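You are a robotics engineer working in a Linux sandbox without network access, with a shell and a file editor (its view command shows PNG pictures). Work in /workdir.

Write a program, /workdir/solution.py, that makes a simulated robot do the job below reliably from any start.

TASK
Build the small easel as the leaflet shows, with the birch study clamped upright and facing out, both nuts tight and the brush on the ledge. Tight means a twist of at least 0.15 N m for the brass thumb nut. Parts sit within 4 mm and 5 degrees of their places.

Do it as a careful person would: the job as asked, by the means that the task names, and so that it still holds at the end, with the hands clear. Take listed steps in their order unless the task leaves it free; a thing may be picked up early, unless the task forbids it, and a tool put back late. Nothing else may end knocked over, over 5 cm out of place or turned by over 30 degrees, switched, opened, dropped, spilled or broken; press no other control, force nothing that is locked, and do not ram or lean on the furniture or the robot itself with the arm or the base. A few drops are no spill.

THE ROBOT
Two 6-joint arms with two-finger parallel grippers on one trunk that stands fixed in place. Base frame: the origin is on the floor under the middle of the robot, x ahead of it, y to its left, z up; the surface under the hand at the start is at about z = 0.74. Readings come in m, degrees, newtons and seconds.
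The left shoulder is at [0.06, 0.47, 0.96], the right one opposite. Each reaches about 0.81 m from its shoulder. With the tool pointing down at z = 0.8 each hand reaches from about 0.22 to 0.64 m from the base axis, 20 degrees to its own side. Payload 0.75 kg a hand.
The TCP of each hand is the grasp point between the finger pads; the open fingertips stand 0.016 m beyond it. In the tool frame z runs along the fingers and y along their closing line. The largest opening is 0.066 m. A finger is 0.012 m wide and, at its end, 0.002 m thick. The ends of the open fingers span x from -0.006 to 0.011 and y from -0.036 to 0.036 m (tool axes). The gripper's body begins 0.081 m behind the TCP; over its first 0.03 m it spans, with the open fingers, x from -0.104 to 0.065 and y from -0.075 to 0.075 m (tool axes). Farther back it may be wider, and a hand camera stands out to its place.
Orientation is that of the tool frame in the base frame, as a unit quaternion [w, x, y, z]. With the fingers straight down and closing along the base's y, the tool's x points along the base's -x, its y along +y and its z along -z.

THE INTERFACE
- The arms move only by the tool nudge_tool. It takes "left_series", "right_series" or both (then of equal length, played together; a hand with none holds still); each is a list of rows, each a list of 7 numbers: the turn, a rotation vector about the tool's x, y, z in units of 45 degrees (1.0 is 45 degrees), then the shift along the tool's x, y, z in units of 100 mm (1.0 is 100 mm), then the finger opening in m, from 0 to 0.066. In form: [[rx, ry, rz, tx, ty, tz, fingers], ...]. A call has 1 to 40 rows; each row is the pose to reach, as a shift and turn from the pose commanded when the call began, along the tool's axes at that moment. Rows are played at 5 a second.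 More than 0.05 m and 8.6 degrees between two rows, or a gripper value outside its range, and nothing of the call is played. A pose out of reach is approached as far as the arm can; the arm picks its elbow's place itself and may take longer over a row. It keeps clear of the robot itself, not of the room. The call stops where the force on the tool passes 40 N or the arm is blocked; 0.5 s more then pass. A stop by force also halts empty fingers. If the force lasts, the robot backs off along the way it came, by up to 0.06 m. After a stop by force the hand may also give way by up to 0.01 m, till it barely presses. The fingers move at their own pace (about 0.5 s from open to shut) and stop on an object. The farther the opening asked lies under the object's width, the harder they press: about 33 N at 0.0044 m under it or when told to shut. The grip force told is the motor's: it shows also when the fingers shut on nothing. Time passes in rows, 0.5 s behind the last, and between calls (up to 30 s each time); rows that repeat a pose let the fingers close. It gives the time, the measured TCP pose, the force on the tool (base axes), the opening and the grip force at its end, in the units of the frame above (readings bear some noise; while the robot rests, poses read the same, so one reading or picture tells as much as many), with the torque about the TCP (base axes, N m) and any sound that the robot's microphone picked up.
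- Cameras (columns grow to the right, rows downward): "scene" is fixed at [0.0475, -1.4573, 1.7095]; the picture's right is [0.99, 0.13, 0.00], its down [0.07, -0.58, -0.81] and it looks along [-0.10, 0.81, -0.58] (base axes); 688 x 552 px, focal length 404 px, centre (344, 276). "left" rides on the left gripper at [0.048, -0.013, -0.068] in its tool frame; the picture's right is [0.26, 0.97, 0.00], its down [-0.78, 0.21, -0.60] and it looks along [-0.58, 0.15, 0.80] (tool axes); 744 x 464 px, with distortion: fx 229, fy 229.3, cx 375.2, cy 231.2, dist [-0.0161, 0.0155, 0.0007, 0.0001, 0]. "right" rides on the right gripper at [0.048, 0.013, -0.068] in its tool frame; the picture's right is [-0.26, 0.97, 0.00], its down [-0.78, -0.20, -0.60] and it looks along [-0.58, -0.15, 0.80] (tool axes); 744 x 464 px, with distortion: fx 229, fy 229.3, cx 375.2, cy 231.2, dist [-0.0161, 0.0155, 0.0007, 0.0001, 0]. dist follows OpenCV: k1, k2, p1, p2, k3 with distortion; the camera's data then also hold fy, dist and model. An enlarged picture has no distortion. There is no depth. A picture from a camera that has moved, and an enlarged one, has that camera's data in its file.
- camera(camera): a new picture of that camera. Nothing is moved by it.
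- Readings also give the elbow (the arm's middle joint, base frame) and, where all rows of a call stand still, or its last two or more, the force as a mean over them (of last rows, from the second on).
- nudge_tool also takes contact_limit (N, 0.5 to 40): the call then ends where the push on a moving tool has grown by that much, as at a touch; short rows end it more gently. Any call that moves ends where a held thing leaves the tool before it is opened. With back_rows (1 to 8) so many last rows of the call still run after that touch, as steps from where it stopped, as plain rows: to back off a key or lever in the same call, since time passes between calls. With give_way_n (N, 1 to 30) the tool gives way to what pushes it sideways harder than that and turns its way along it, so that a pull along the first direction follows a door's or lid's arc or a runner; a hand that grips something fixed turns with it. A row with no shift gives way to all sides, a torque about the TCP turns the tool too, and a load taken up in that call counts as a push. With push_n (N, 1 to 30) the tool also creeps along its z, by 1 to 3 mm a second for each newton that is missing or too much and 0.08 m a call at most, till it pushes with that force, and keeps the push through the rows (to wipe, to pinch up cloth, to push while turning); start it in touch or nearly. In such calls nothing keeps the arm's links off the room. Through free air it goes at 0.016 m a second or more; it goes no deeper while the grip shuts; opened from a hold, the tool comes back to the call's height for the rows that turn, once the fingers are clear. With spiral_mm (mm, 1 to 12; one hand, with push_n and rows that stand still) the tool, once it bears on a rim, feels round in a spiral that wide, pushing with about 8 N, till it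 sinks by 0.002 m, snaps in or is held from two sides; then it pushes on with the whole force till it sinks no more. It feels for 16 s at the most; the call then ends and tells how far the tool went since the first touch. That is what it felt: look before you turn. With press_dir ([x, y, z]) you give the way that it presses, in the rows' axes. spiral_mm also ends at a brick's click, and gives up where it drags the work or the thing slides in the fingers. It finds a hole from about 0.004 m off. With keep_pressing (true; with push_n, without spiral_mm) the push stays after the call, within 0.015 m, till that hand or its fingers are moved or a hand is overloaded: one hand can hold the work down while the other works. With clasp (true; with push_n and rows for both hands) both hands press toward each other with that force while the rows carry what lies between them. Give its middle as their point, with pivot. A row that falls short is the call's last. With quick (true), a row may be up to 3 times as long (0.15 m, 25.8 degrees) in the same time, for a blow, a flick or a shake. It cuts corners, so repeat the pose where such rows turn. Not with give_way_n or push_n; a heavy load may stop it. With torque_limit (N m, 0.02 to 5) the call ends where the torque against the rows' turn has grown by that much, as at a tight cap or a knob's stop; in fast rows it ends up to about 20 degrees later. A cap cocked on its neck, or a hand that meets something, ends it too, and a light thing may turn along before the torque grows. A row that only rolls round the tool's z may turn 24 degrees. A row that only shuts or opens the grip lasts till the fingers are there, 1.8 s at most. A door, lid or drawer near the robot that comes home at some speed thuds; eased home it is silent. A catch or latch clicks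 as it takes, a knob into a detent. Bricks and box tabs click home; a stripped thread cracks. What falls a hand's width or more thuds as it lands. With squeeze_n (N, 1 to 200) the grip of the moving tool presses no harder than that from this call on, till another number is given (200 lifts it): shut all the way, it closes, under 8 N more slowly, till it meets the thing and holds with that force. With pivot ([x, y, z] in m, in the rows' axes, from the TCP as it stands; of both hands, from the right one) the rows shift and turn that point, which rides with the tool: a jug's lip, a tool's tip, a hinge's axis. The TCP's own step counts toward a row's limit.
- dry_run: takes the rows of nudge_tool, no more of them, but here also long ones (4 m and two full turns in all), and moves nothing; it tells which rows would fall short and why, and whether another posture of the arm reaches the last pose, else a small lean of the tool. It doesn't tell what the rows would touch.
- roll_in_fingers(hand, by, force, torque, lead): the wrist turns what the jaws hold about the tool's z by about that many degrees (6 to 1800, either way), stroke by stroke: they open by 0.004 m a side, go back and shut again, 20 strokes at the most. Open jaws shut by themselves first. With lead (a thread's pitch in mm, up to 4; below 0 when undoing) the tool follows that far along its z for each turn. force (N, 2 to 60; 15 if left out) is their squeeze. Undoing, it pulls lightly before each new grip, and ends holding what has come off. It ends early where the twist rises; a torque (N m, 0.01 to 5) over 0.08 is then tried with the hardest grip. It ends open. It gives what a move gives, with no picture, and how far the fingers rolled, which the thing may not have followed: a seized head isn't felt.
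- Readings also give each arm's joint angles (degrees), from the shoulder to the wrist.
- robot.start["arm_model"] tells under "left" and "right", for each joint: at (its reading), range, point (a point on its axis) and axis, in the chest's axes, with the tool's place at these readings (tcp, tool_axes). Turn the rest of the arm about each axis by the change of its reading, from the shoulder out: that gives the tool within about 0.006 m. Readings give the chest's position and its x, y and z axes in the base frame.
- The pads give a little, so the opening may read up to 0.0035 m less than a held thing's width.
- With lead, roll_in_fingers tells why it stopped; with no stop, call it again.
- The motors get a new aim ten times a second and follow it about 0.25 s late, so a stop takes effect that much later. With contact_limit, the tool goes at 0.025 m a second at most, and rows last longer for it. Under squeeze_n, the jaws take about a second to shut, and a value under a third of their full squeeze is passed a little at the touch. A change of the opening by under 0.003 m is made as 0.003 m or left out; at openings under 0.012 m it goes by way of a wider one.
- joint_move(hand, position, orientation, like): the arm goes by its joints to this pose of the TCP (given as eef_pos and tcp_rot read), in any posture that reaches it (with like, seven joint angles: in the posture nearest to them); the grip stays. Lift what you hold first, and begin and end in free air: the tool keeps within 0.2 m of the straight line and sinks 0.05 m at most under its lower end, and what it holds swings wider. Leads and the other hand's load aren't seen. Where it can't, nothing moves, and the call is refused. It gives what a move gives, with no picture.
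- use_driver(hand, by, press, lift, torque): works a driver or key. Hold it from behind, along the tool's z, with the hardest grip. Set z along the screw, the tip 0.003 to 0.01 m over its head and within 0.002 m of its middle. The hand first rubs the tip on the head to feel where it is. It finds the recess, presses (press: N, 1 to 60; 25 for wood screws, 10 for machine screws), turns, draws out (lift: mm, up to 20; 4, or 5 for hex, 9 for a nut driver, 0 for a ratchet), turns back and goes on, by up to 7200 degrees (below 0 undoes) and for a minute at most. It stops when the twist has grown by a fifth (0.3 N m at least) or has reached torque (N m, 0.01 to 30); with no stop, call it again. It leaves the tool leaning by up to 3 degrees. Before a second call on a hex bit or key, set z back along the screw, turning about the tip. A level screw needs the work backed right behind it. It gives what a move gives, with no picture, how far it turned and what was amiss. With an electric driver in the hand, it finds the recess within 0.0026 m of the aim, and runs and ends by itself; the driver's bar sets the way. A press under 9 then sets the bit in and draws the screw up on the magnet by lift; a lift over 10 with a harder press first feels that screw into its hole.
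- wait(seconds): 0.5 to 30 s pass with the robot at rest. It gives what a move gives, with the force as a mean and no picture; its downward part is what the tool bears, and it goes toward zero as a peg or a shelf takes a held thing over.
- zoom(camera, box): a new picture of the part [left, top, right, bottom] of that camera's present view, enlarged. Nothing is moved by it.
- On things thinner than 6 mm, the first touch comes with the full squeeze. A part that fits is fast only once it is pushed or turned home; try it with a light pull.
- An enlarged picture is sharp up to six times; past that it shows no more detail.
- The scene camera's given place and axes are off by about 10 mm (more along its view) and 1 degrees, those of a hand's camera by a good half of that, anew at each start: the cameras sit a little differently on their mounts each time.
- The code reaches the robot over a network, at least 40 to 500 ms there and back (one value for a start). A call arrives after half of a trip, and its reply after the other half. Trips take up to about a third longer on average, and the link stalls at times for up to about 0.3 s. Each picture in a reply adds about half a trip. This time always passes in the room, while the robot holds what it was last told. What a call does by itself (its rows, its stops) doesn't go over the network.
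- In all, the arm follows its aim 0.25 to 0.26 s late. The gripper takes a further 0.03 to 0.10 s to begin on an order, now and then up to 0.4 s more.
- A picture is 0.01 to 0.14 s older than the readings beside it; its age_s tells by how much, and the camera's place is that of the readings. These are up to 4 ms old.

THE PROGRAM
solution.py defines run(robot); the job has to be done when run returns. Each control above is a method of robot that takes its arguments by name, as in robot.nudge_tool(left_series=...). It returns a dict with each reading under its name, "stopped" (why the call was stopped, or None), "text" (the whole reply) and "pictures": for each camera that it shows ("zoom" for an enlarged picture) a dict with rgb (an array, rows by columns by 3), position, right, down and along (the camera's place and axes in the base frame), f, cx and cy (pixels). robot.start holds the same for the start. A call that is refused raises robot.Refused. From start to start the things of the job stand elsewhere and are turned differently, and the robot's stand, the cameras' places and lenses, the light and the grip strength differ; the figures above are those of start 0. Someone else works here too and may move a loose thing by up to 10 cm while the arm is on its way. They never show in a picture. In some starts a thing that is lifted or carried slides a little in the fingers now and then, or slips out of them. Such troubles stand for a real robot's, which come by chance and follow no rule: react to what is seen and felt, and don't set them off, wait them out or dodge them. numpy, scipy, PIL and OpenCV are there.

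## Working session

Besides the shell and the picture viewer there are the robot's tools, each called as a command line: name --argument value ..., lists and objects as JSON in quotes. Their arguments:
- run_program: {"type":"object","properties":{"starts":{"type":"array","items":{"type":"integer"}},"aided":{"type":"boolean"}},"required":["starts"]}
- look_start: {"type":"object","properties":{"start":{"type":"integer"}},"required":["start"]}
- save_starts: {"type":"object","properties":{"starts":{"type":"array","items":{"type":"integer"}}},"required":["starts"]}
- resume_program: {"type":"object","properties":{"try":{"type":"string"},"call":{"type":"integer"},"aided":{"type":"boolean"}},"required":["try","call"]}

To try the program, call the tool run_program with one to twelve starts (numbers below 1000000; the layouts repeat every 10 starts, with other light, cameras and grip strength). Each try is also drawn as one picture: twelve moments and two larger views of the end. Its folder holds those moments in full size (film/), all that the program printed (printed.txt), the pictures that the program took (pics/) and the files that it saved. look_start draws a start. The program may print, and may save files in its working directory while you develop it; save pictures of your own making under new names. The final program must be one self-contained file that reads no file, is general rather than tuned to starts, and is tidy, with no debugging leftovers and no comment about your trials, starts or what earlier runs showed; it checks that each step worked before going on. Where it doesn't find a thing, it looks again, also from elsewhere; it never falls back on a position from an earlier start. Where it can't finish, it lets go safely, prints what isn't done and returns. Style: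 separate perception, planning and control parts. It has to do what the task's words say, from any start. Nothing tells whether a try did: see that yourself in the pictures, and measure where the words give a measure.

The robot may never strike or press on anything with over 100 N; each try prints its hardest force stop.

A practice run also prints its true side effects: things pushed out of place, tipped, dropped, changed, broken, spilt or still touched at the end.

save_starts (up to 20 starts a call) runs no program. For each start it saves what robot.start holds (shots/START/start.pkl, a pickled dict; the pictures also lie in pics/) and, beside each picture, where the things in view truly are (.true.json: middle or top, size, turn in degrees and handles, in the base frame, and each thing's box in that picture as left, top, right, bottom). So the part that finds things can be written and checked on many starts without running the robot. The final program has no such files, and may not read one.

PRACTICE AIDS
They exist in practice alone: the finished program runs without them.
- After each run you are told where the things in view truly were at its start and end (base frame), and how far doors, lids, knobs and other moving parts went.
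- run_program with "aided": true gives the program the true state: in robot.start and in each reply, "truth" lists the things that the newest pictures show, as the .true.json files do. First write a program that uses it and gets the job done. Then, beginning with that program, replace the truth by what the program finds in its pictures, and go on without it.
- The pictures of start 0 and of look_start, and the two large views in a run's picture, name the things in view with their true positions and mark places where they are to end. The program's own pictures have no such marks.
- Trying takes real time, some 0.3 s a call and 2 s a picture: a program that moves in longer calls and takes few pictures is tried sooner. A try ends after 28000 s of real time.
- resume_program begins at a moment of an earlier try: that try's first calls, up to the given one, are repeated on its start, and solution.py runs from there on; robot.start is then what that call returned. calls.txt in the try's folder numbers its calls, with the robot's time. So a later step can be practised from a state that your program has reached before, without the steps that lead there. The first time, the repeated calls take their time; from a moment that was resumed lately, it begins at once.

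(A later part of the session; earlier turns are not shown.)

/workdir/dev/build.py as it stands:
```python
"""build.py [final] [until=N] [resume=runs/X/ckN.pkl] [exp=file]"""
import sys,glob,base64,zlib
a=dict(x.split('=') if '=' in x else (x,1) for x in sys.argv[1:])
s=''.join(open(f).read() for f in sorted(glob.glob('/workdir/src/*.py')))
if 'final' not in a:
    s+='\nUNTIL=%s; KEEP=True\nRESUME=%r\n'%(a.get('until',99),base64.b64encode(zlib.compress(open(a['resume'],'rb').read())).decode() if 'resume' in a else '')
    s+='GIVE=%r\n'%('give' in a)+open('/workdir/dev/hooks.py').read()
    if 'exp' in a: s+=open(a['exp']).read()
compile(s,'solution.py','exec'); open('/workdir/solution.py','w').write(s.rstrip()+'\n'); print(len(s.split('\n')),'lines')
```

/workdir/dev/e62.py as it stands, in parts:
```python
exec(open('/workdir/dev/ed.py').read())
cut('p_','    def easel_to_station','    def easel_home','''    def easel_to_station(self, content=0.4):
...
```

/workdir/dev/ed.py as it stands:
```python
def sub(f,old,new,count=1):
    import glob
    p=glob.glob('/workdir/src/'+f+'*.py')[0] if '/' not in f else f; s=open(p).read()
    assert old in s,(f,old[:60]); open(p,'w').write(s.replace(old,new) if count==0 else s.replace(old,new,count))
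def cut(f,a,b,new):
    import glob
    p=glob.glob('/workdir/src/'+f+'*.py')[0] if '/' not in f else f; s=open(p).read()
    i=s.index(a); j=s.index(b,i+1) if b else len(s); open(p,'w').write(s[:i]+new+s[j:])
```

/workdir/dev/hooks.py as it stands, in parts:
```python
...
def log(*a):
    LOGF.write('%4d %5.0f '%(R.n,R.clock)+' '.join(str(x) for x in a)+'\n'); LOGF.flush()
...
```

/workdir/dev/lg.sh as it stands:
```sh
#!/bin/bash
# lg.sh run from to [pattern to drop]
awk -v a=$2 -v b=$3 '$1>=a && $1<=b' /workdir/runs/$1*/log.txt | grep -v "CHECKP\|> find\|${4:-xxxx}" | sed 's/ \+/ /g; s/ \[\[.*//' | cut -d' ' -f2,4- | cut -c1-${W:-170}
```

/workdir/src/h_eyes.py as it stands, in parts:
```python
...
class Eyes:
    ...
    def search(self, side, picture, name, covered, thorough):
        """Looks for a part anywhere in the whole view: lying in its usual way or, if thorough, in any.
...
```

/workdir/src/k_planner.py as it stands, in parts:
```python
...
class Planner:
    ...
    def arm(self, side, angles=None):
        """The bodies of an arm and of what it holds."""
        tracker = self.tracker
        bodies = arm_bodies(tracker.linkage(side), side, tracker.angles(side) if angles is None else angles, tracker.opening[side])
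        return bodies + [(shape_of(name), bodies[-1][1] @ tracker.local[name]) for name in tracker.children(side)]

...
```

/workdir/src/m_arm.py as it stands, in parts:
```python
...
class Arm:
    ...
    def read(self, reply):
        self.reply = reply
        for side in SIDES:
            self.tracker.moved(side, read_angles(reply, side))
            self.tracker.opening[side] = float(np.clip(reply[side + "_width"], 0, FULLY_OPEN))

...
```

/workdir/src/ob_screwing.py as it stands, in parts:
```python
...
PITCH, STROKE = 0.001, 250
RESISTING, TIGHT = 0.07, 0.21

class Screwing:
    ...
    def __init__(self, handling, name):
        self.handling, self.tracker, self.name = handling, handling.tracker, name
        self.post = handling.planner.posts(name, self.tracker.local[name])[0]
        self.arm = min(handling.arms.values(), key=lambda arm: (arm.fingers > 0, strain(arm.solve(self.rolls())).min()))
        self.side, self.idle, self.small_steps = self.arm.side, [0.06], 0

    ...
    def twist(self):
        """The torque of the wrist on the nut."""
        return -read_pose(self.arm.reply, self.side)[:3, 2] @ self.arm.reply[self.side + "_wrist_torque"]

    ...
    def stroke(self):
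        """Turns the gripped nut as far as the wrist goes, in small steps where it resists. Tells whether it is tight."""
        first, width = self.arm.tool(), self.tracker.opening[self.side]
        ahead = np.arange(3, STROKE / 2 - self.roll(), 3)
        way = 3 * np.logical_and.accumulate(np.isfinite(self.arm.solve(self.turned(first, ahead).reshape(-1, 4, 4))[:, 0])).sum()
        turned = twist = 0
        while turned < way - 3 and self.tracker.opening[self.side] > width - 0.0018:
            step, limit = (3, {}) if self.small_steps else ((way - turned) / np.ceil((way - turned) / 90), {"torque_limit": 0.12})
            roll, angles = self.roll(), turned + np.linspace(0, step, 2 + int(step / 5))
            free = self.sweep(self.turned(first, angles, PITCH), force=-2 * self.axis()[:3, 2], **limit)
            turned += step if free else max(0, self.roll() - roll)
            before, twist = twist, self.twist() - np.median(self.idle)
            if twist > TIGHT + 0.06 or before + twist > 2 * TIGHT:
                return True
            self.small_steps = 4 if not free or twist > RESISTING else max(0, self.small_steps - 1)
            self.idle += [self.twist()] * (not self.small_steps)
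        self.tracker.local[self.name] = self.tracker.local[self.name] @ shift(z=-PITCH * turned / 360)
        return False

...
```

```bash
cd /workdir; W=150 dev/lg.sh 036_start84 250 312 "move\|see " | head -60
```

```text
251 * mast offs [ 0.5 -0.7 23.9] turn [-0.1 -0.1 0.1] doubt 0.82 pinch [-1.9 -0.1 49.5] z [57.2 0.1 2.5]
251 > lower 0.0163
254 * mast offs [ 0.4 -0.5 18.8] turn [ 0.1 -0.5 -0.2] doubt 0.96 pinch [-1.6 -0.1 49.5] z [57.3 -0.1 2.3]
255 > watch right [ 0.5 -0. 0.8] [mast,ledge]
258 * mast offs [-0.1 0.9 56.6] turn [-0.4 -0.1 0.4] doubt 0.48 pinch [-1.4 -0.4 49.5] z [57.3 -0.4 2.2]
258 > line_up 0.0485
263 * mast offs [-0.6 -0.2 49. ] turn [ 0.1 0.1 -0.1] doubt 0.49 pinch [-1.4 -0.3 49.3] z [57.3 -0.3 2.2]
263 > lower 0.0355
266 * mast offs [ 0.4 -0.7 37.2] turn [ 0.1 0.2 -0.4] doubt 0.82 pinch [-1.6 -0.3 49.3] z [57.3 -0.3 2.1]
266 > lower 0.0163
269 * mast offs [ 0.9 -1.1 25.5] turn [ 0. -0.4 0. ] doubt 0.99 pinch [-1.6 -0.3 49.3] z [57.2 -0.3 2.5]
269 > lower 0.0163
272 * mast offs [ 0.7 -1.1 25.2] turn [-0.3 -0.8 -0.1] doubt 1.14 pinch [-1.4 -0.3 49.3] z [57.2 -0.4 2.6]
273 > watch right [ 0.5 -0. 0.8] [mast,ledge]
277 * mast offs [ 1. 2. 57.6] turn [ 0.7 -0.1 0.1] doubt 0.99 pinch [-2. -0.2 49.6] z [57.2 -0.4 2.6]
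277 > line_up 0.0485
280 * mast offs [-0. -0.2 48.6] turn [ 0.5 0.2 -0.2] doubt 0.87 pinch [-2. -0.2 49.6] z [57.2 -0.4 2.7]
280 > lower 0.0355
283 * mast offs [ 1. -1.1 37.4] turn [ 0.3 0.2 -0.1] doubt 1.84 pinch [-2.4 -0.2 49.6] z [57.2 -0.5 2.9]
283 > lower 0.0163
286 * mast offs [ 1.2 -1.2 18.9] turn [-0.3 -0.3 -0.1] doubt 2.22 pinch [-2.7 -0.1 49.6] z [57.2 -0.5 2.8]
286 > lower 0.0163
289 * mast offs [ 1.3 -0.8 18.5] turn [-0.1 -0.4 0. ] doubt 2.43 pinch [-2.5 -0.2 49.6] z [57.2 -0.5 2.7]
289 > lower -0.0030
292 * mast offs [ 1.8 -0.3 16.6] turn [-0.5 -2. 0.5] doubt 2.52 pinch [-2.6 -0.2 49.6] z [57.2 -0.5 2.8]
292 > lower -0.0030
295 * mast offs [ 1.9 0.1 16.3] turn [-0.1 -2.3 0.4] doubt 2.60 pinch [-2.7 -0.1 49.6] z [57.2 -0.5 2.6]
296 > watch right [ 0.5 -0. 0.8] [mast,ledge]
299 * mast offs [-0.1 0.6 56.2] turn [ 0.1 -0.3 0. ] doubt 0.50 pinch [-1.4 -0.1 49.5] z [57.3 -0.6 2.3]
299 TROUBLE the mast does not go down
302 PLAN mast [left,pinch[-1.4 -0.1 49.5] z[ 1. -0. 0.] y[ 0. 1. -0.],hand over 0.6] [ -63. 43. 101. 147. 58. -134.]
302 > hand_over left mast hand over 0.6
304 > reach_for right mast pinch[ 0. 0. 125.] z[-0.9 0. -0.5] y[0. 1. 0.]
305 grip right 31.0 -> 31.1 0.1
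306 grip right 31.0 -> 31.1 0.0
```

```bash
cd /workdir; W=120 dev/lg.sh 036_start85 750 900 "move\|see \| ! " | head -50;  W=120 dev/lg.sh 036_start85 560 664 "move\|see \| ! " | grep "height\|grip\|STEP" | head -30; W=200 dev/lg.sh 036_start85 666 680 | grep "move\|!" | head -20
```

```text
750 * twist 0.164 idle 0.088 roll -124 small 4
751 * twist 0.137 idle 0.088 roll -121 small 4
752 * twist 0.132 idle 0.088 roll -118 small 3
753 * twist 0.064 idle 0.088 roll -115 small 2
754 * twist 0.111 idle 0.088 roll -112 small 1
755 > resume
757 * twist -0.000 idle 0.111 roll -78 small 0
759 grip right 36.2 -> 36.4 0.1
760 * twist -0.072 idle 0.111 roll -126 small 4
761 * nut height 1.34 [ 0.5 -1.2 6.2]
766 grip right 0.0 -> 24.1 20.8
767 * twist 0.158 idle 0.111 roll -124 small 4
768 * twist 0.172 idle 0.111 roll -120 small 3
769 * twist 0.114 idle 0.111 roll -117 small 2
770 * twist 0.082 idle 0.111 roll -114 small 1
771 > resume
773 * twist 0.020 idle 0.097 roll -103 small 0
774 * twist 0.238 idle 0.097 roll -101 small 4
775 * twist 0.217 idle 0.097 roll -98 small 4
776 * twist 0.040 idle 0.097 roll -94 small 4
777 * twist 0.216 idle 0.097 roll -92 small 3
778 * twist 0.154 idle 0.097 roll -89 small 4
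779 * twist 0.137 idle 0.097 roll -86 small 3
780 * twist 0.133 idle 0.097 roll -83 small 2
781 * twist 0.185 idle 0.097 roll -80 small 1
783 grip right 36.2 -> 36.4 0.0
784 * twist -0.012 idle 0.097 roll -126 small 4
785 * nut height 1.30 [-0.3 -0.4 6.4]
786 grip right 0.0 -> 24.1 21.2
787 * twist 0.135 idle 0.097 roll -124 small 4
788 * twist 0.135 idle 0.097 roll -120 small 3
789 * twist 0.115 idle 0.097 roll -117 small 2
790 * twist 0.097 idle 0.097 roll -114 small 1
791 > resume
793 * twist -0.048 idle 0.097 roll -76 small 0
795 grip right 36.2 -> 36.0 0.1
796 * twist -0.027 idle 0.097 roll -126 small 4
797 * nut height 1.28 [-0.3 -0.9 6.4]
798 grip right 0.0 -> 24.1 21.0
799 * twist 0.154 idle 0.097 roll -124 small 4
800 * twist 0.199 idle 0.097 roll -120 small 3
801 * twist 0.140 idle 0.097 roll -117 small 4
802 * twist 0.057 idle 0.097 roll -115 small 3
803 * twist 0.090 idle 0.097 roll -111 small 2
804 * twist 0.173 idle 0.097 roll -108 small 1
805 * twist 0.256 idle 0.097 roll -106 small 4
806 * twist 0.307 idle 0.097 roll -103 small 4
807 * twist 0.259 idle 0.097 roll -100 small 4
808 * twist 0.234 idle 0.097 roll -97 small 4
809 * twist 0.214 idle 0.097 roll -94 small 4
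560 * nut height 3.95 [-1.3 1. 6.2]
562 grip right 0.0 -> 23.6 21.1
567 grip right 36.2 -> 36.5 0.0
570 * nut height 3.46 [-2.1 0.1 6.5]
572 grip right 0.0 -> 23.9 20.9
577 grip right 36.2 -> 36.5 0.0
580 * nut height 2.82 [-1.8 1.1 6.9]
582 grip right 0.0 -> 23.8 20.8
587 grip right 36.2 -> 36.4 0.0
590 * nut height 2.36 [-1.8 2.7 7. ]
592 grip right 0.0 -> 23.9 20.6
597 grip right 36.2 -> 36.5 0.1
600 * nut height 1.64 [ 0. -0.8 7. ]
601 grip right 0.0 -> 23.9 20.9
610 grip right 36.2 -> 35.6 0.0
613 * nut height 1.14 [-1.1 0.9 6.7]
615 grip right 0.0 -> 23.6 21.1
629 grip right 36.2 -> 35.8 0.1
631 * nut height 1.08 [-0.1 -0.4 6.6]
632 grip right 0.0 -> 23.9 20.8
649 grip right 36.2 -> 35.8 0.0
651 * nut height 1.32 [-1.6 -2.7 5.7]
653 grip right 0.0 -> 23.9 20.7
666 move right 0mm contact err [-0.4 -0.3 -0.3] 0.4deg F [-4.9 -2.8 0.6] w 23.6
667 ! nudge_tool stopped in row 15 (right hand): the torque grew by the amount asked; the commanded pose is now the measured one
669 move right 2mm contact STOPPED err [-0.4 0.4 -0.8] 1.5deg F [0.7 0.4 0.3] w 23.6
670 move right 0mm contact err [-1.2 -0.4 -0.6] 0.6deg F [ 3. 1.1 -1.1] w 23.8
671 move right 0mm contact err [-0.7 -0.2 -0.2] 0.7deg F [-3. -2.4 -6.1] w 23.9
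672 move right 0mm contact err [-0.3 0.1 0.2] 0.5deg F [-2. -0.9 -3.9] w 23.9
673 move right 0mm contact err [-0.2 -0.2 0. ] 0.3deg F [6. 4.1 2.1] w 24.1
674 move right 0mm contact err [ 2.5 0.5 -0.8] 0.4deg F [2. 0.8 1.3] w 24.1
675 move right 0mm contact err [-1. -0.7 -0.4] 0.3deg F [ 2.2 0.9 -1.8] w 23.9
676 move right 0mm contact err [ 2.4 -0.1 -1.2] 0.3deg F [1.5 0.4 2.9] w 23.8
677 move right 0mm contact err [-0.5 -0.4 -0.7] 0.4deg F [5.6 2. 1.2] w 23.6
678 ! nudge_tool stopped in row 9 (right hand): the held thing left the tool; the commanded pose is now the measured one
680 move right 2mm contact STOPPED err [ 8. -8.4 -1.6] 9.2deg F [ 0.3 -0.5 -0.1] w 0.0
```

```bash
cd /workdir; W=120 dev/lg.sh 036_start85 809 1000 "move\|see \| ! " | grep "twist\|height\|STEP\|TROU" | awk '/twist/{printf "%s ", $4; next} {print ""; print}' | head -50;  W=120 dev/lg.sh 036_start85 600 664 "move\|see \| ! " | grep "twist\|height\|STEP\|TROU" | awk '/twist/{printf "%s(%s) ", $4,$8; next} {print ""; print}'; tail -5 runs/036_start85/printed.txt
```

```text
0.214 0.132 0.135 0.162 0.181 0.164 0.378 
819 * nut height -1.30 [ 1. -1.5 58. ]

819 STEP 14
0.060 0.033 -0.043 
877 * nut height 6.80 [2.2 1.5 7.3]
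0.060 0.060 0.093 -0.004 
887 * nut height 6.16 [1. 0.9 7. ]
0.058 0.038 0.040 -0.065 
897 * nut height 5.50 [0.8 0.4 6.6]
0.088 0.070 0.077 -0.049 
906 * nut height 4.85 [ 1.1 -0.2 6.5]
0.071 0.091 0.075 -0.048 
916 * nut height 4.21 [1.5 0.3 7.1]
0.075 0.075 0.062 -0.062 
926 * nut height 3.58 [1.3 0.2 7.2]
0.056 0.041 0.026 -0.038 
936 * nut height 3.28 [0.7 1.3 6.2]
0.089 0.051 0.085 -0.028 
946 * nut height 2.66 [2. 0.9 7.3]
0.109 0.090 0.070 -0.031 
956 * nut height 1.90 [0.5 1.9 7.1]
-0.042 0.184 0.257 0.300 0.244 0.193 0.206 0.175 0.130 0.117 0.059 0.030 -0.011 0.243 0.300 0.265 
983 * nut height 1.61 [-0.3 0.1 57.2]

983 STEP 15

600 * nut height 1.64 [ 0. -0.8 7. ]
0.025(-41) 0.099(42) 0.045(116) 0.239(119) 0.226(122) -0.065(-124) 
613 * nut height 1.14 [-1.1 0.9 6.7]
0.272(-122) 0.283(-119) 0.207(-116) 0.183(-113) 0.175(-110) 0.098(-106) 0.058(-103) 0.079(-100) 0.133(-97) -0.034(-60) -0.059(-124) 
631 * nut height 1.08 [-0.1 -0.4 6.6]
0.079(-121) 0.142(-118) 0.192(-115) 0.201(-112) 0.307(-109) 0.227(-106) 0.244(-103) 0.148(-100) 0.146(-97) 0.133(-94) 0.086(-91) -0.022(-52) 0.201(-49) -0.066(-124) 
651 * nut height 1.32 [-1.6 -2.7 5.7]
0.121(-121) 0.038(-117) 0.133(-115) 0.224(-112) 0.288(-109) 0.255(-106) 0.221(-103) 0.190(-100) 0.180(-96) 0.144(-94) 0.115(-91) Trying again: the clamp did not come up
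Trying again: the clamp is not where it was
Trying again: the fingers have slid off the nut 1
calls 1243 clock 2042.9 real 4225 cpu 109
```

```bash
cd /workdir; python - <<'EOF'
import glob,re
for d in sorted(glob.glob('runs/03[46]_start*')):
    L=open(d+'/log.txt').read().split('\n'); seq=[]; out=[]; grip=0
    for l in L:
        m=re.search(r'grip \w+ 0.0 -> \S+ (\S+)',l)
        if m: grip=m.group(1)
        m=re.search(r'\* twist (\S+) idle (\S+)',l)
        if m: seq.append((float(m.group(1)),float(m.group(2))))
        if re.search('STEP 1[45]',l) and seq:
            net=[a-b for a,b in seq]; k=next((i for i,v in enumerate(net) if v>.14),len(net))
            out.append('%d after, firm %d, peak %.2f, idle %.2f, before max %.2f'%(len(net)-k,sum(v>.17 for v in net),max(net),seq[-1][1],max(net[:max(1,k-2)]))); seq=[]
    print(d[-2:],grip,' | '.join(out))
EOF
```

```text
70 33.3 8 after, firm 3, peak 0.27, idle 0.06, before max 0.05 | 4 after, firm 4, peak 0.22, idle 0.06, before max 0.11
71 32.9 1 after, firm 1, peak 0.28, idle 0.07, before max 0.03 | 3 after, firm 2, peak 0.29, idle 0.08, before max 0.06
72 29.5 3 after, firm 2, peak 0.23, idle 0.07, before max 0.09 | 1 after, firm 1, peak 0.29, idle 0.06, before max 0.04
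73 27.0 10 after, firm 5, peak 0.25, idle 0.08, before max 0.09 | 4 after, firm 2, peak 0.23, idle 0.08, before max 0.05
74 32.7 1 after, firm 1, peak 0.32, idle 0.06, before max 0.05 | 9 after, firm 4, peak 0.30, idle 0.07, before max 0.04
75 30.2 5 after, firm 4, peak 0.24, idle 0.07, before max 0.09 | 3 after, firm 2, peak 0.32, idle 0.07, before max 0.08
76 33.1 2 after, firm 2, peak 0.32, idle 0.07, before max 0.07 | 2 after, firm 2, peak 0.27, idle 0.07, before max 0.03
77 33.2 2 after, firm 2, peak 0.23, idle 0.06, before max 0.04 | 2 after, firm 2, peak 0.26, idle 0.07, before max 0.04
78 20.4 37 after, firm 6, peak 0.28, idle 0.07, before max 0.06 | 2 after, firm 2, peak 0.27, idle 0.08, before max 0.04
79 32.8 1 after, firm 1, peak 0.30, idle 0.06, before max 0.08 | 3 after, firm 3, peak 0.25, idle 0.07, before max 0.06
80 28.9 6 after, firm 3, peak 0.29, idle 0.06, before max 0.07 | 2 after, firm 2, peak 0.24, idle 0.06, before max 0.07
81 32.8 1 after, firm 1, peak 0.28, idle 0.07, before max 0.05 | 2 after, firm 2, peak 0.31, idle 0.07, before max 0.05
82 22.8 2 after, firm 2, peak 0.27, idle 0.06, before max 0.05 | 4 after, firm 4, peak 0.27, idle 0.06, before max 0.03
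83 33.1 
84 21.6 14 after, firm 5, peak 0.36, idle 0.06, before max 0.06 | 8 after, firm 3, peak 0.27, idle 0.05, before max 0.06
85 21.0 130 after, firm 10, peak 0.28, idle 0.10, before max 0.03 | 14 after, firm 6, peak 0.23, idle 0.07, before max 0.05
86 29.3 2 after, firm 2, peak 0.25, idle 0.08, before max 0.05 | 2 after, firm 2, peak 0.25, idle 0.08, before max 0.04
87 21.8 2 after, firm 2, peak 0.23, idle 0.06, before max 0.05 | 2 after, firm 2, peak 0.26, idle 0.07, before max 0.06
88 33.1 1 after, firm 1, peak 0.32, idle 0.09, before max 0.04 | 1 after, firm 1, peak 0.32, idle 0.08, before max 0.03
89 33.0 2 after, firm 2, peak 0.29, idle 0.07, before max 0.05 | 3 after, firm 2, peak 0.23, idle 0.06, before max 0.04
93 32.9 1 after, firm 1, peak 0.32, idle 0.08, before max 0.05 | 11 after, firm 3, peak 0.26, idle 0.08, before max 0.03
96 28.8 
```

```bash
cd /workdir; cat > /tmp/e3.py <<'EOF'
exec(open('/workdir/dev/ed.py').read())
sub('ob_','RESISTING, TIGHT = 0.07, 0.21','RESISTING, FIRM, TIGHT = 0.07, 0.17, 0.21')
sub('ob_','self.side, self.idle, self.small_steps = self.arm.side, [0.06], 0','self.side, self.idle, self.small_steps, self.firm_steps = self.arm.side, [0.06], 0, 0')
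sub('ob_','''in small steps where it resists. Tells whether it is tight."""''','''in small steps where it resists. Tells whether it is tight.
        A weak grip slips round the nut before the twist is that high, so a firm twist that comes again and again also counts."""''')
sub('ob_','''            if twist > TIGHT + 0.06 or before + twist > 2 * TIGHT:
                return True
            self.small_steps = 4 if not free or twist > RESISTING else max(0, self.small_steps - 1)
            self.idle += [self.twist()] * (not self.small_steps)
''','''            self.firm_steps += twist > FIRM
            if twist > TIGHT + 0.06 or before + twist > 2 * TIGHT or self.firm_steps > 4:
                return True
            self.small_steps = max(self.small_steps - 1, 4 * (not free or twist > RESISTING), 15 * (twist > FIRM))
            self.idle += [self.twist()] * (not self.small_steps and not self.firm_steps)
''')
EOF
python /tmp/e3.py; python dev/lint.py; cp -r src backup/src_14; python dev/build.py give; du -sh runs; df -h . | tail -1
```

```text
lines 2910 longest 146
3034 lines
16G	runs
/dev/vda        252G   18G   64G  22% /
```

run_program --starts '[100,101,102,103,104,105,106,107,108,109,116,115]'

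```text
start 100: the program ran to its end; ended at 1900 s after 936 calls; force stops 0; side effects: none; picture: runs/039_start100/film.png
truly, at the start (base frame, m): easel upright middle [0.475, 0.051, 0.759], turned -92.0 degrees; easel upright middle [0.485, 0.109, 0.759], turned -88.0 degrees; easel mast middle [0.465, 0.157, 0.759], turned -89.0 degrees; easel ledge middle [0.463, -0.33, 0.761], turned -179.0 degrees; birch study middle [0.625, -0.375, 0.813], turned -90.0 degrees; easel clamp block middle [0.565, -0.442, 0.763], turned 113.0 degrees; easel head rail middle [0.46, 0.212, 0.758], turned -1.0 degrees; sable brush middle [0.345, -0.12, 0.765], turned -112.0 degrees; brass thumb nut middle [0.629, 0.217, 0.759], turned -128.0 degrees; brass thumb nut middle [0.621, 0.068, 0.759], turned -179.0 degrees; folded painting t-shirt middle [0.47, 0.415, 0.771], turned -89.0 degrees; folded painting t-shirt middle [0.48, 0.419, 0.75], turned -91.0 degrees; easel base middle [0.507, -0.12, 0.774], turned -90.0 degrees; easel work board middle [0.49, -0.12, 0.759], turned -90.0 degrees
truly, at the end (base frame, m): easel upright middle [0.497, -0.191, 0.878], turned -92.0 degrees; easel upright middle [0.5, -0.051, 0.878], turned -92.0 degrees; easel mast middle [0.501, -0.122, 0.887], turned 89.0 degrees; easel ledge middle [0.469, -0.12, 0.807], turned -91.0 degrees; birch study middle [0.482, -0.119, 0.872], turned -92.0 degrees; easel clamp block middle [0.511, -0.123, 0.934], turned 89.0 degrees; easel head rail middle [0.52, -0.123, 0.972], turned 88.0 degrees; sable brush middle [0.454, -0.119, 0.819], turned -2.0 degrees; brass thumb nut middle [0.52, -0.191, 0.987], turned 4.0 degrees; brass thumb nut middle [0.524, -0.052, 0.987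], turned 134.0 degrees; folded painting t-shirt middle [0.47, 0.415, 0.771], turned -89.0 degrees; folded painting t-shirt middle [0.48, 0.419, 0.75], turned -91.0 degrees
calls 936 clock 1899.4 real 3449 cpu 100

start 101: the program ran to its end; ended at 1546 s after 912 calls; force stops 0; side effects: none; picture: runs/039_start101/film.png
truly, at the start (base frame, m): easel upright middle [0.425, 0.101, 0.759], turned -92.0 degrees; easel upright middle [0.435, 0.159, 0.759], turned -88.0 degrees; easel mast middle [0.415, 0.207, 0.759], turned -89.0 degrees; easel ledge middle [0.444, -0.265, 0.761], turned -177.0 degrees; birch study middle [0.575, -0.325, 0.813], turned -90.0 degrees; easel clamp block middle [0.432, -0.358, 0.763], turned 95.0 degrees; easel head rail middle [0.376, 0.279, 0.758], turned -6.0 degrees; sable brush middle [0.295, -0.07, 0.765], turned -110.0 degrees; brass thumb nut middle [0.602, 0.033, 0.759], turned -106.0 degrees; brass thumb nut middle [0.625, 0.13, 0.752], turned -89.0 degrees; easel base middle [0.457, -0.07, 0.774], turned -90.0 degrees; easel work board middle [0.44, -0.07, 0.759], turned -90.0 degrees; folded painting t-shirt middle [0.42, 0.465, 0.771], turned -89.0 degrees
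truly, at the end (base frame, m): easel upright middle [0.448, 0.001, 0.878], turned -91.0 degrees; easel upright middle [0.447, -0.139, 0.878], turned 89.0 degrees; easel mast middle [0.45, -0.07, 0.887], turned -90.0 degrees; easel ledge middle [0.418, -0.069, 0.807], turned -90.0 degrees; birch study middle [0.432, -0.068, 0.872], turned -90.0 degrees; easel clamp block middle [0.46, -0.07, 0.934], turned -90.0 degrees; easel head rail middle [0.469, -0.07, 0.972], turned 89.0 degrees; sable brush middle [0.404, -0.068, 0.819], turned 0.0 degrees; brass thumb nut middle [0.471, 0.0, 0.987], turned 82.0 degrees; brass thumb nut middle [0.47, -0.139, 0.987], turned 45.0 degrees; folded painting t-shirt middle [0.42, 0.465, 0.771], turned -89.0 degrees; folded painting t-shirt middle [0.43, 0.469, 0.75], turned -91.0 degrees; blue ringed brush middle [0.62, -0.512, 0.761], turned -90.0 degrees; red ringed brush middle [0.62, -0.544, 0.761], turned -90.0 degrees
calls 912 clock 1545.6 real 3089 cpu 112

start 102: the program ran to its end; ended at 2180 s after 1109 calls; force stops 0; side effects: none; picture: runs/039_start102/film.png
truly, at the start (base frame, m): easel upright middle [0.475, 0.101, 0.759], turned -92.0 degrees; easel upright middle [0.485, 0.159, 0.759], turned -88.0 degrees; easel mast middle [0.465, 0.207, 0.759], turned -89.0 degrees; easel ledge middle [0.352, -0.338, 0.761], turned -102.0 degrees; birch study middle [0.625, -0.325, 0.813], turned -90.0 degrees; easel clamp block middle [0.493, -0.419, 0.763], turned -13.0 degrees; easel head rail middle [0.46, 0.262, 0.758], turned -1.0 degrees; sable brush middle [0.345, -0.07, 0.765], turned -94.0 degrees; brass thumb nut middle [0.372, 0.046, 0.759], turned -84.0 degrees; brass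 thumb nut middle [0.673, 0.243, 0.752], turned 85.0 degrees; easel base middle [0.508, -0.07, 0.774], turned -90.0 degrees; easel work board middle [0.49, -0.07, 0.759], turned -90.0 degrees; folded painting t-shirt middle [0.47, 0.466, 0.771], turned -89.0 degrees; folded painting t-shirt middle [0.48, 0.47, 0.75], turned -91.0 degrees
truly, at the end (base frame, m): easel upright middle [0.5, -0.141, 0.878], turned 90.0 degrees; easel upright middle [0.5, -0.002, 0.878], turned -91.0 degrees; easel mast middle [0.502, -0.071, 0.887], turned 90.0 degrees; easel ledge middle [0.471, -0.071, 0.807], turned -90.0 degrees; birch study middle [0.484, -0.07, 0.871], turned -90.0 degrees; easel clamp block middle [0.513, -0.07, 0.934], turned 90.0 degrees; easel head rail middle [0.522, -0.071, 0.972], turned 89.0 degrees; sable brush middle [0.456, -0.072, 0.819], turned 0.0 degrees; brass thumb nut middle [0.524, -0.002, 0.987], turned -168.0 degrees; brass thumb nut middle [0.523, -0.14, 0.987], turned 76.0 degrees; folded painting t-shirt middle [0.47, 0.466, 0.771], turned -89.0 degrees; folded painting t-shirt middle [0.48, 0.47, 0.75], turned -91.0 degrees
Trying again: there is no way to handle the nut 2
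Trying again: the nut 2 is not where it was
Trying again: the nut 2 does not show from the hand
Trying again: the fingers did not close on the upright 2
Trying again: the upright 2 is not where it was
Trying again: the mast does not show from the hand
Trying again: the left arm cannot reach that far
Trying again: the nut 2 does not show from the hand
Trying again: the nut 2 is not where it was
Trying again: the nut 2 is not where it was
Trying again: the nut 2 does not show from the hand
Trying again: the nut 2 does not show from the hand
Trying again: the nut 2 is not where it was
calls 1109 clock 2179.4 real 3726 cpu 162

start 103: the program ran to its end; ended at 1580 s after 889 calls; force stops 0; side effects: none; picture: runs/039_start103/film.png
truly, at the start (base frame, m): easel upright middle [0.475, 0.151, 0.759], turned -92.0 degrees; easel upright middle [0.485, 0.209, 0.759], turned -88.0 degrees; easel mast middle [0.465, 0.257, 0.759], turned -89.0 degrees; easel ledge middle [0.407, -0.23, 0.761], turned -21.0 degrees; birch study middle [0.625, -0.275, 0.813], turned -90.0 degrees; easel clamp block middle [0.384, -0.393, 0.759], turned -35.0 degrees; easel head rail middle [0.46, 0.312, 0.758], turned -1.0 degrees; sable brush middle [0.345, -0.02, 0.765], turned -107.0 degrees; brass thumb nut middle [0.656, 0.227, 0.759], turned -164.0 degrees; brass thumb nut middle [0.655, 0.118, 0.759], turned 71.0 degrees; easel base middle [0.507, -0.02, 0.774], turned -90.0 degrees; easel work board middle [0.49, -0.02, 0.759], turned -90.0 degrees; folded painting t-shirt middle [0.47, 0.515, 0.771], turned -89.0 degrees
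truly, at the end (base frame, m): easel upright middle [0.501, 0.049, 0.878], turned -90.0 degrees; easel upright middle [0.5, -0.09, 0.878], turned 90.0 degrees; easel mast middle [0.503, -0.02, 0.887], turned -90.0 degrees; easel ledge middle [0.47, -0.021, 0.807], turned -90.0 degrees; birch study middle [0.485, -0.02, 0.871], turned -90.0 degrees; easel clamp block middle [0.513, -0.02, 0.934], turned 90.0 degrees; easel head rail middle [0.522, -0.02, 0.972], turned 90.0 degrees; sable brush middle [0.456, -0.019, 0.819], turned 180.0 degrees; brass thumb nut middle [0.524, -0.09, 0.987], turned 123.0 degrees; brass thumb nut middle [0.525, 0.048, 0.987], turned -63.0 degrees; folded painting t-shirt middle [0.47, 0.515, 0.771], turned -89.0 degrees; folded painting t-shirt middle [0.48, 0.519, 0.75], turned -91.0 degrees
Trying again: the rail is not where it was
calls 889 clock 1579.9 real 3056 cpu 98

start 104: the program ran to its end; ended at 1888 s after 1042 calls; force stops 0; side effects: none; picture: runs/039_start104/film.png
truly, at the start (base frame, m): easel upright middle [0.475, 0.151, 0.759], turned -92.0 degrees; easel upright middle [0.485, 0.209, 0.759], turned -88.0 degrees; easel mast middle [0.465, 0.257, 0.759], turned -89.0 degrees; easel ledge middle [0.337, -0.31, 0.761], turned -93.0 degrees; birch study middle [0.625, -0.275, 0.813], turned -90.0 degrees; easel clamp block middle [0.572, -0.311, 0.763], turned 15.0 degrees; easel head rail middle [0.443, 0.327, 0.758], turned 178.0 degrees; sable brush middle [0.345, -0.02, 0.765], turned -106.0 degrees; brass thumb nut middle [0.634, 0.204, 0.759], turned -67.0 degrees; brass thumb nut middle [0.661, 0.132, 0.759], turned 148.0 degrees; easel base middle [0.507, -0.02,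 0.774], turned -90.0 degrees; easel work board middle [0.49, -0.02, 0.759], turned -90.0 degrees; folded painting t-shirt middle [0.47, 0.515, 0.771], turned -89.0 degrees; folded painting t-shirt middle [0.48, 0.519, 0.75], turned -91.0 degrees
truly, at the end (base frame, m): easel upright middle [0.496, -0.092, 0.878], turned 89.0 degrees; easel upright middle [0.499, 0.047, 0.878], turned -92.0 degrees; easel mast middle [0.5, -0.023, 0.887], turned -91.0 degrees; easel ledge middle [0.468, -0.022, 0.807], turned -91.0 degrees; birch study middle [0.482, -0.023, 0.871], turned -91.0 degrees; easel clamp block middle [0.51, -0.022, 0.934], turned 89.0 degrees; easel head rail middle [0.519, -0.023, 0.972], turned -92.0 degrees; sable brush middle [0.453, -0.023, 0.819], turned -2.0 degrees; brass thumb nut middle [0.523, 0.046, 0.987], turned -150.0 degrees; brass thumb nut middle [0.52, -0.092, 0.987], turned 152.0 degrees; folded painting t-shirt middle [0.47, 0.515, 0.771], turned -89.0 degrees; folded painting t-shirt middle [0.48, 0.519, 0.75], turned -91.0 degrees
calls 1042 clock 1887.4 real 3426 cpu 138

start 105: the program ran to its end; ended at 1718 s after 1020 calls; force stops 0; side effects: none; picture: runs/039_start105/film.png
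truly, at the start (base frame, m): easel upright middle [0.425, 0.051, 0.759], turned -92.0 degrees; easel upright middle [0.435, 0.109, 0.759], turned -88.0 degrees; easel mast middle [0.415, 0.157, 0.759], turned -89.0 degrees; easel ledge middle [0.405, -0.334, 0.761], turned 1.0 degrees; birch study middle [0.575, -0.375, 0.813], turned -90.0 degrees; easel clamp block middle [0.339, -0.421, 0.763], turned 13.0 degrees; easel head rail middle [0.476, 0.202, 0.758], turned 178.0 degrees; sable brush middle [0.295, -0.12, 0.765], turned -104.0 degrees; brass thumb nut middle [0.582, 0.014, 0.759], turned 165.0 degrees; brass thumb nut middle [0.325, 0.214, 0.759], turned 86.0 degrees; easel base middle [0.457, -0.12, 0.774], turned -90.0 degrees; easel work board middle [0.44, -0.12, 0.759], turned -90.0 degrees; folded painting t-shirt middle [0.42, 0.415, 0.771], turned -89.0 degrees; folded painting t-shirt middle [0.43, 0.419, 0.75], turned -91.0 degrees
truly, at the end (base frame, m): easel upright middle [0.447, -0.196, 0.878], turned 88.0 degrees; easel upright middle [0.452, -0.057, 0.878], turned -92.0 degrees; easel mast middle [0.452, -0.127, 0.887], turned 88.0 degrees; easel ledge middle [0.42, -0.126, 0.807], turned -92.0 degrees; birch study middle [0.434, -0.126, 0.871], turned -92.0 degrees; easel clamp block middle [0.462, -0.127, 0.934], turned -92.0 degrees; easel head rail middle [0.471, -0.128, 0.972], turned -92.0 degrees; sable brush middle [0.405, -0.126, 0.819], turned 178.0 degrees; brass thumb nut middle [0.475, -0.058, 0.987], turned 36.0 degrees; brass thumb nut middle [0.471, -0.197, 0.987], turned -36.0 degrees; folded painting t-shirt middle [0.42, 0.415, 0.771], turned -89.0 degrees; folded painting t-shirt middle [0.43, 0.419, 0.75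], turned -91.0 degrees; easel base middle [0.456, -0.127, 0.774], turned -92.0 degrees
calls 1020 clock 1718.4 real 3376 cpu 102

start 106: the program ran to its end; ended at 608 s after 340 calls; force stops 0; side effects: none; picture: runs/039_start106/film.png
truly, at the start (base frame, m): easel upright middle [0.525, 0.151, 0.759], turned -92.0 degrees; easel upright middle [0.535, 0.209, 0.759], turned -88.0 degrees; easel mast middle [0.515, 0.257, 0.759], turned -89.0 degrees; easel ledge middle [0.523, -0.238, 0.761], turned 158.0 degrees; birch study middle [0.675, -0.275, 0.813], turned -90.0 degrees; easel clamp block middle [0.443, -0.383, 0.759], turned -15.0 degrees; easel head rail middle [0.569, 0.347, 0.758], turned 177.0 degrees; sable brush middle [0.395, -0.02, 0.765], turned -105.0 degrees; brass thumb nut middle [0.697, 0.331, 0.759], turned -173.0 degrees; brass thumb nut middle [0.416, 0.34, 0.759], turned 169.0 degrees; easel base middle [0.557, -0.02, 0.774], turned -90.0 degrees; easel work board middle [0.54, -0.02, 0.759], turned -90.0 degrees; folded painting t-shirt middle [0.52, 0.515, 0.771], turned -89.0 degrees; folded painting t-shirt middle [0.53, 0.519, 0.75], turned -91.0 degrees
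truly, at the end (base frame, m): easel upright middle [0.21, 0.006, 0.055], turned 150.0 degrees; easel upright middle [0.551, 0.05, 0.878], turned -90.0 degrees; easel mast middle [0.515, 0.257, 0.759], turned -89.0 degrees; easel ledge middle [0.523, -0.238, 0.761], turned 158.0 degrees; birch study middle [0.675, -0.275, 0.813], turned -90.0 degrees; easel clamp block middle [0.443, -0.383, 0.759], turned -15.0 degrees; easel head rail middle [0.569, 0.347, 0.758], turned 177.0 degrees; sable brush middle [0.44, -0.015, 0.757], turned -155.0 degrees; brass thumb nut middle [0.412, 0.096, 0.759], turned 65.0 degrees; brass thumb nut middle [0.416, 0.34, 0.759], turned 169.0 degrees; folded painting t-shirt middle [0.52, 0.515, 0.771], turned -89.0 degrees; folded painting t-shirt middle [0.53, 0.519, 0.75], turned -91.0 degrees
Trying again: the left arm was stopped on its way
Trying again: cannot find: upright 2
Trying again: cannot find: upright 2
Trying again: cannot find: upright 2
Not done: cannot find: upright 2
Not in place or not tight: upright 2, ledge, mast, study, clamp, rail, brush, nut 1, nut 2
calls 340 clock 607.6 real 1047 cpu 114

start 107: the program ran to its end; ended at 1715 s after 1021 calls; force stops 0; side effects: none; picture: runs/039_start107/film.png
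truly, at the start (base frame, m): easel upright middle [0.425, 0.101, 0.759], turned -92.0 degrees; easel upright middle [0.435, 0.159, 0.759], turned -88.0 degrees; easel mast middle [0.415, 0.207, 0.759], turned -89.0 degrees; easel ledge middle [0.405, -0.284, 0.761], turned 1.0 degrees; birch study middle [0.575, -0.325, 0.813], turned -90.0 degrees; easel clamp block middle [0.347, -0.451, 0.761], turned 67.0 degrees; easel head rail middle [0.41, 0.262, 0.758], turned -1.0 degrees; sable brush middle [0.295, -0.07, 0.765], turned -107.0 degrees; brass thumb nut middle [0.607, 0.179, 0.759], turned 5.0 degrees; brass thumb nut middle [0.627, -0.096, 0.752], turned -88.0 degrees; easel base middle [0.458, -0.07, 0.774], turned -90.0 degrees; easel work board middle [0.44, -0.07, 0.759], turned -90.0 degrees; folded painting t-shirt middle [0.42, 0.465, 0.771], turned -89.0 degrees; folded painting t-shirt middle [0.43, 0.47, 0.75], turned -91.0 degrees
truly, at the end (base frame, m): easel upright middle [0.439, 0.007, 0.878], turned -83.0 degrees; easel upright middle [0.456, -0.131, 0.878], turned -83.0 degrees; easel mast middle [0.45, -0.062, 0.887], turned -83.0 degrees; easel ledge middle [0.418, -0.066, 0.807], turned -83.0 degrees; birch study middle [0.431, -0.064, 0.872], turned -83.0 degrees; easel clamp block middle [0.46, -0.062, 0.934], turned -83.0 degrees; easel head rail middle [0.469, -0.06, 0.972], turned -83.0 degrees; sable brush middle [0.404, -0.067, 0.819], turned -173.0 degrees; brass thumb nut middle [0.463, 0.01, 0.987], turned 45.0 degrees; brass thumb nut middle [0.479, -0.128, 0.987], turned 63.0 degrees; folded painting t-shirt middle [0.42, 0.465, 0.771], turned -89.0 degrees; folded painting t-shirt middle [0.43, 0.47, 0.75], turned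 -91.0 degrees; blue ringed brush middle [0.62, -0.512, 0.761], turned -90.0 degrees; red ringed brush middle [0.62, -0.543, 0.761], turned -90.0 degrees
Trying again: the fingers did not close on the study
calls 1021 clock 1715.2 real 3284 cpu 143

start 108: the program ran to its end; ended at 1614 s after 970 calls; force stops 0; side effects: none; picture: runs/039_start108/film.png
truly, at the start (base frame, m): easel upright middle [0.475, 0.151, 0.759], turned -92.0 degrees; easel upright middle [0.485, 0.209, 0.759], turned -88.0 degrees; easel mast middle [0.465, 0.257, 0.759], turned -89.0 degrees; easel ledge middle [0.405, -0.228, 0.761], turned -17.0 degrees; birch study middle [0.625, -0.275, 0.813], turned -90.0 degrees; easel clamp block middle [0.519, -0.344, 0.763], turned 127.0 degrees; easel head rail middle [0.45, 0.332, 0.758], turned -162.0 degrees; sable brush middle [0.345, -0.02, 0.765], turned -107.0 degrees; brass thumb nut middle [0.659, 0.143, 0.759], turned 126.0 degrees; brass thumb nut middle [0.569, 0.324, 0.759], turned -157.0 degrees; easel base middle [0.508, -0.02, 0.774], turned -90.0 degrees; easel work board middle [0.49, -0.02, 0.759], turned -90.0 degrees; folded painting t-shirt middle [0.47, 0.516, 0.771], turned -89.0 degrees; folded painting t-shirt middle [0.48, 0.52, 0.75], turned -91.0 degrees
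truly, at the end (base frame, m): easel upright middle [0.494, -0.093, 0.878], turned 88.0 degrees; easel upright middle [0.498, 0.046, 0.878], turned -92.0 degrees; easel mast middle [0.498, -0.023, 0.887], turned -92.0 degrees; easel ledge middle [0.466, -0.023, 0.807], turned -92.0 degrees; birch study middle [0.48, -0.026, 0.871], turned -92.0 degrees; easel clamp block middle [0.508, -0.023, 0.934], turned 88.0 degrees; easel head rail middle [0.517, -0.024, 0.972], turned -92.0 degrees; sable brush middle [0.452, -0.021, 0.819], turned -2.0 degrees; brass thumb nut middle [0.522, 0.045, 0.987], turned -21.0 degrees; brass thumb nut middle [0.517, -0.093, 0.987], turned -129.0 degrees; folded painting t-shirt middle [0.47, 0.516, 0.771], turned -89.0 degrees; folded painting t-shirt middle [0.48, 0.52, 0.75], turned -91.0 degrees
calls 970 clock 1614.4 real 3174 cpu 119

start 109: the program ran to its end; ended at 1721 s after 860 calls; force stops 0; side effects: none; picture: runs/039_start109/film.png
truly, at the start (base frame, m): easel upright middle [0.425, 0.101, 0.759], turned -92.0 degrees; easel upright middle [0.435, 0.159, 0.759], turned -88.0 degrees; easel mast middle [0.415, 0.207, 0.759], turned -89.0 degrees; easel ledge middle [0.412, -0.246, 0.761], turned -7.0 degrees; birch study middle [0.575, -0.325, 0.813], turned -90.0 degrees; easel clamp block middle [0.311, -0.389, 0.763], turned 147.0 degrees; easel head rail middle [0.41, 0.262, 0.758], turned -1.0 degrees; sable brush middle [0.295, -0.07, 0.765], turned -110.0 degrees; brass thumb nut middle [0.609, 0.08, 0.759], turned 63.0 degrees; brass thumb nut middle [0.582, -0.095, 0.759], turned 54.0 degrees; easel base middle [0.457, -0.07, 0.774], turned -90.0 degrees; easel work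 board middle [0.44, -0.07, 0.759], turned -90.0 degrees; folded painting t-shirt middle [0.42, 0.465, 0.771], turned -89.0 degrees; folded painting t-shirt middle [0.43, 0.469, 0.75], turned -91.0 degrees
truly, at the end (base frame, m): easel upright middle [0.448, -0.141, 0.878], turned 89.0 degrees; easel upright middle [0.45, -0.002, 0.878], turned -91.0 degrees; easel mast middle [0.452, -0.072, 0.887], turned 89.0 degrees; easel ledge middle [0.42, -0.071, 0.807], turned -91.0 degrees; birch study middle [0.433, -0.071, 0.871], turned -91.0 degrees; easel clamp block middle [0.462, -0.072, 0.934], turned -91.0 degrees; easel head rail middle [0.471, -0.072, 0.972], turned 89.0 degrees; sable brush middle [0.405, -0.071, 0.819], turned -1.0 degrees; brass thumb nut middle [0.474, -0.003, 0.987], turned -169.0 degrees; brass thumb nut middle [0.472, -0.142, 0.987], turned -109.0 degrees; folded painting t-shirt middle [0.42, 0.465, 0.771], turned -89.0 degrees; folded painting t-shirt middle [0.43, 0.469, 0.75], turned -91.0 degrees
Trying again: the nut 2 is not seen on its stud
calls 860 clock 1720.6 real 3116 cpu 108

start 116: the program ran to its end; ended at 1756 s after 958 calls; force stops 0; side effects: none; picture: runs/039_start116/film.png
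truly, at the start (base frame, m): easel upright middle [0.525, 0.151, 0.759], turned -92.0 degrees; easel upright middle [0.535, 0.209, 0.759], turned -88.0 degrees; easel mast middle [0.515, 0.257, 0.759], turned -89.0 degrees; easel ledge middle [0.523, -0.238, 0.761], turned 158.0 degrees; birch study middle [0.675, -0.275, 0.813], turned -90.0 degrees; easel clamp block middle [0.443, -0.383, 0.759], turned -15.0 degrees; easel head rail middle [0.569, 0.347, 0.758], turned 177.0 degrees; sable brush middle [0.395, -0.02, 0.765], turned -105.0 degrees; brass thumb nut middle [0.697, 0.331, 0.759], turned -173.0 degrees; brass thumb nut middle [0.416, 0.34, 0.759], turned 169.0 degrees; folded painting t-shirt middle [0.52, 0.515, 0.771], turned -89.0 degrees; folded painting t-shirt middle [0.53, 0.519, 0.75], turned -91.0 degrees; easel base middle [0.557, -0.02, 0.774], turned -90.0 degrees; easel work board middle [0.54, -0.02, 0.759], turned -90.0 degrees
truly, at the end (base frame, m): easel upright middle [0.55, 0.048, 0.878], turned -91.0 degrees; easel upright middle [0.548, -0.09, 0.878], turned 89.0 degrees; easel mast middle [0.551, -0.021, 0.887], turned -91.0 degrees; easel ledge middle [0.519, -0.021, 0.807], turned -91.0 degrees; birch study middle [0.533, -0.021, 0.871], turned -91.0 degrees; easel clamp block middle [0.561, -0.021, 0.934], turned 89.0 degrees; easel head rail middle [0.57, -0.022, 0.972], turned -91.0 degrees; sable brush middle [0.504, -0.02, 0.819], turned 180.0 degrees; brass thumb nut middle [0.572, -0.09, 0.987], turned -151.0 degrees; brass thumb nut middle [0.574, 0.048, 0.987], turned 178.0 degrees; folded painting t-shirt middle [0.52, 0.515, 0.771], turned -89.0 degrees; folded painting t-shirt middle [0.53, 0.519, 0.75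], turned -91.0 degrees
calls 958 clock 1756.2 real 3215 cpu 121

start 115: the program ran to its end; ended at 1485 s after 876 calls; force stops 0; side effects: none; picture: runs/039_start115/film.png
truly, at the start (base frame, m): easel upright middle [0.425, 0.051, 0.759], turned -92.0 degrees; easel upright middle [0.435, 0.109, 0.759], turned -88.0 degrees; easel mast middle [0.415, 0.157, 0.759], turned -89.0 degrees; easel ledge middle [0.405, -0.334, 0.761], turned 1.0 degrees; birch study middle [0.575, -0.375, 0.813], turned -90.0 degrees; easel clamp block middle [0.339, -0.421, 0.763], turned 13.0 degrees; easel head rail middle [0.476, 0.202, 0.758], turned 178.0 degrees; sable brush middle [0.295, -0.12, 0.765], turned -104.0 degrees; brass thumb nut middle [0.582, 0.014, 0.759], turned 165.0 degrees; brass thumb nut middle [0.325, 0.214, 0.759], turned 86.0 degrees; easel base middle [0.457, -0.12, 0.774], turned -90.0 degrees; easel work board middle [0.44, -0.12, 0.759], turned -90.0 degrees; folded painting t-shirt middle [0.42, 0.415, 0.771], turned -89.0 degrees; folded painting t-shirt middle [0.43, 0.419, 0.75], turned -91.0 degrees
truly, at the end (base frame, m): easel upright middle [0.451, -0.192, 0.878], turned 89.0 degrees; easel upright middle [0.452, -0.053, 0.878], turned -91.0 degrees; easel mast middle [0.454, -0.122, 0.887], turned 90.0 degrees; easel ledge middle [0.422, -0.122, 0.807], turned -90.0 degrees; birch study middle [0.436, -0.121, 0.871], turned -90.0 degrees; easel clamp block middle [0.464, -0.122, 0.934], turned -90.0 degrees; easel head rail middle [0.473, -0.121, 0.972], turned 90.0 degrees; sable brush middle [0.408, -0.122, 0.819], turned 0.0 degrees; brass thumb nut middle [0.476, -0.053, 0.987], turned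 -19.0 degrees; brass thumb nut middle [0.475, -0.192, 0.987], turned -150.0 degrees; folded painting t-shirt middle [0.42, 0.415, 0.771], turned -89.0 degrees; folded painting t-shirt middle [0.43, 0.419, 0.75], turned -91.0 degrees; easel base middle [0.458, -0.122, 0.774], turned -90.0 degrees
Trying again: the right arm was stopped on its way
calls 876 clock 1485.1 real 2886 cpu 108
```

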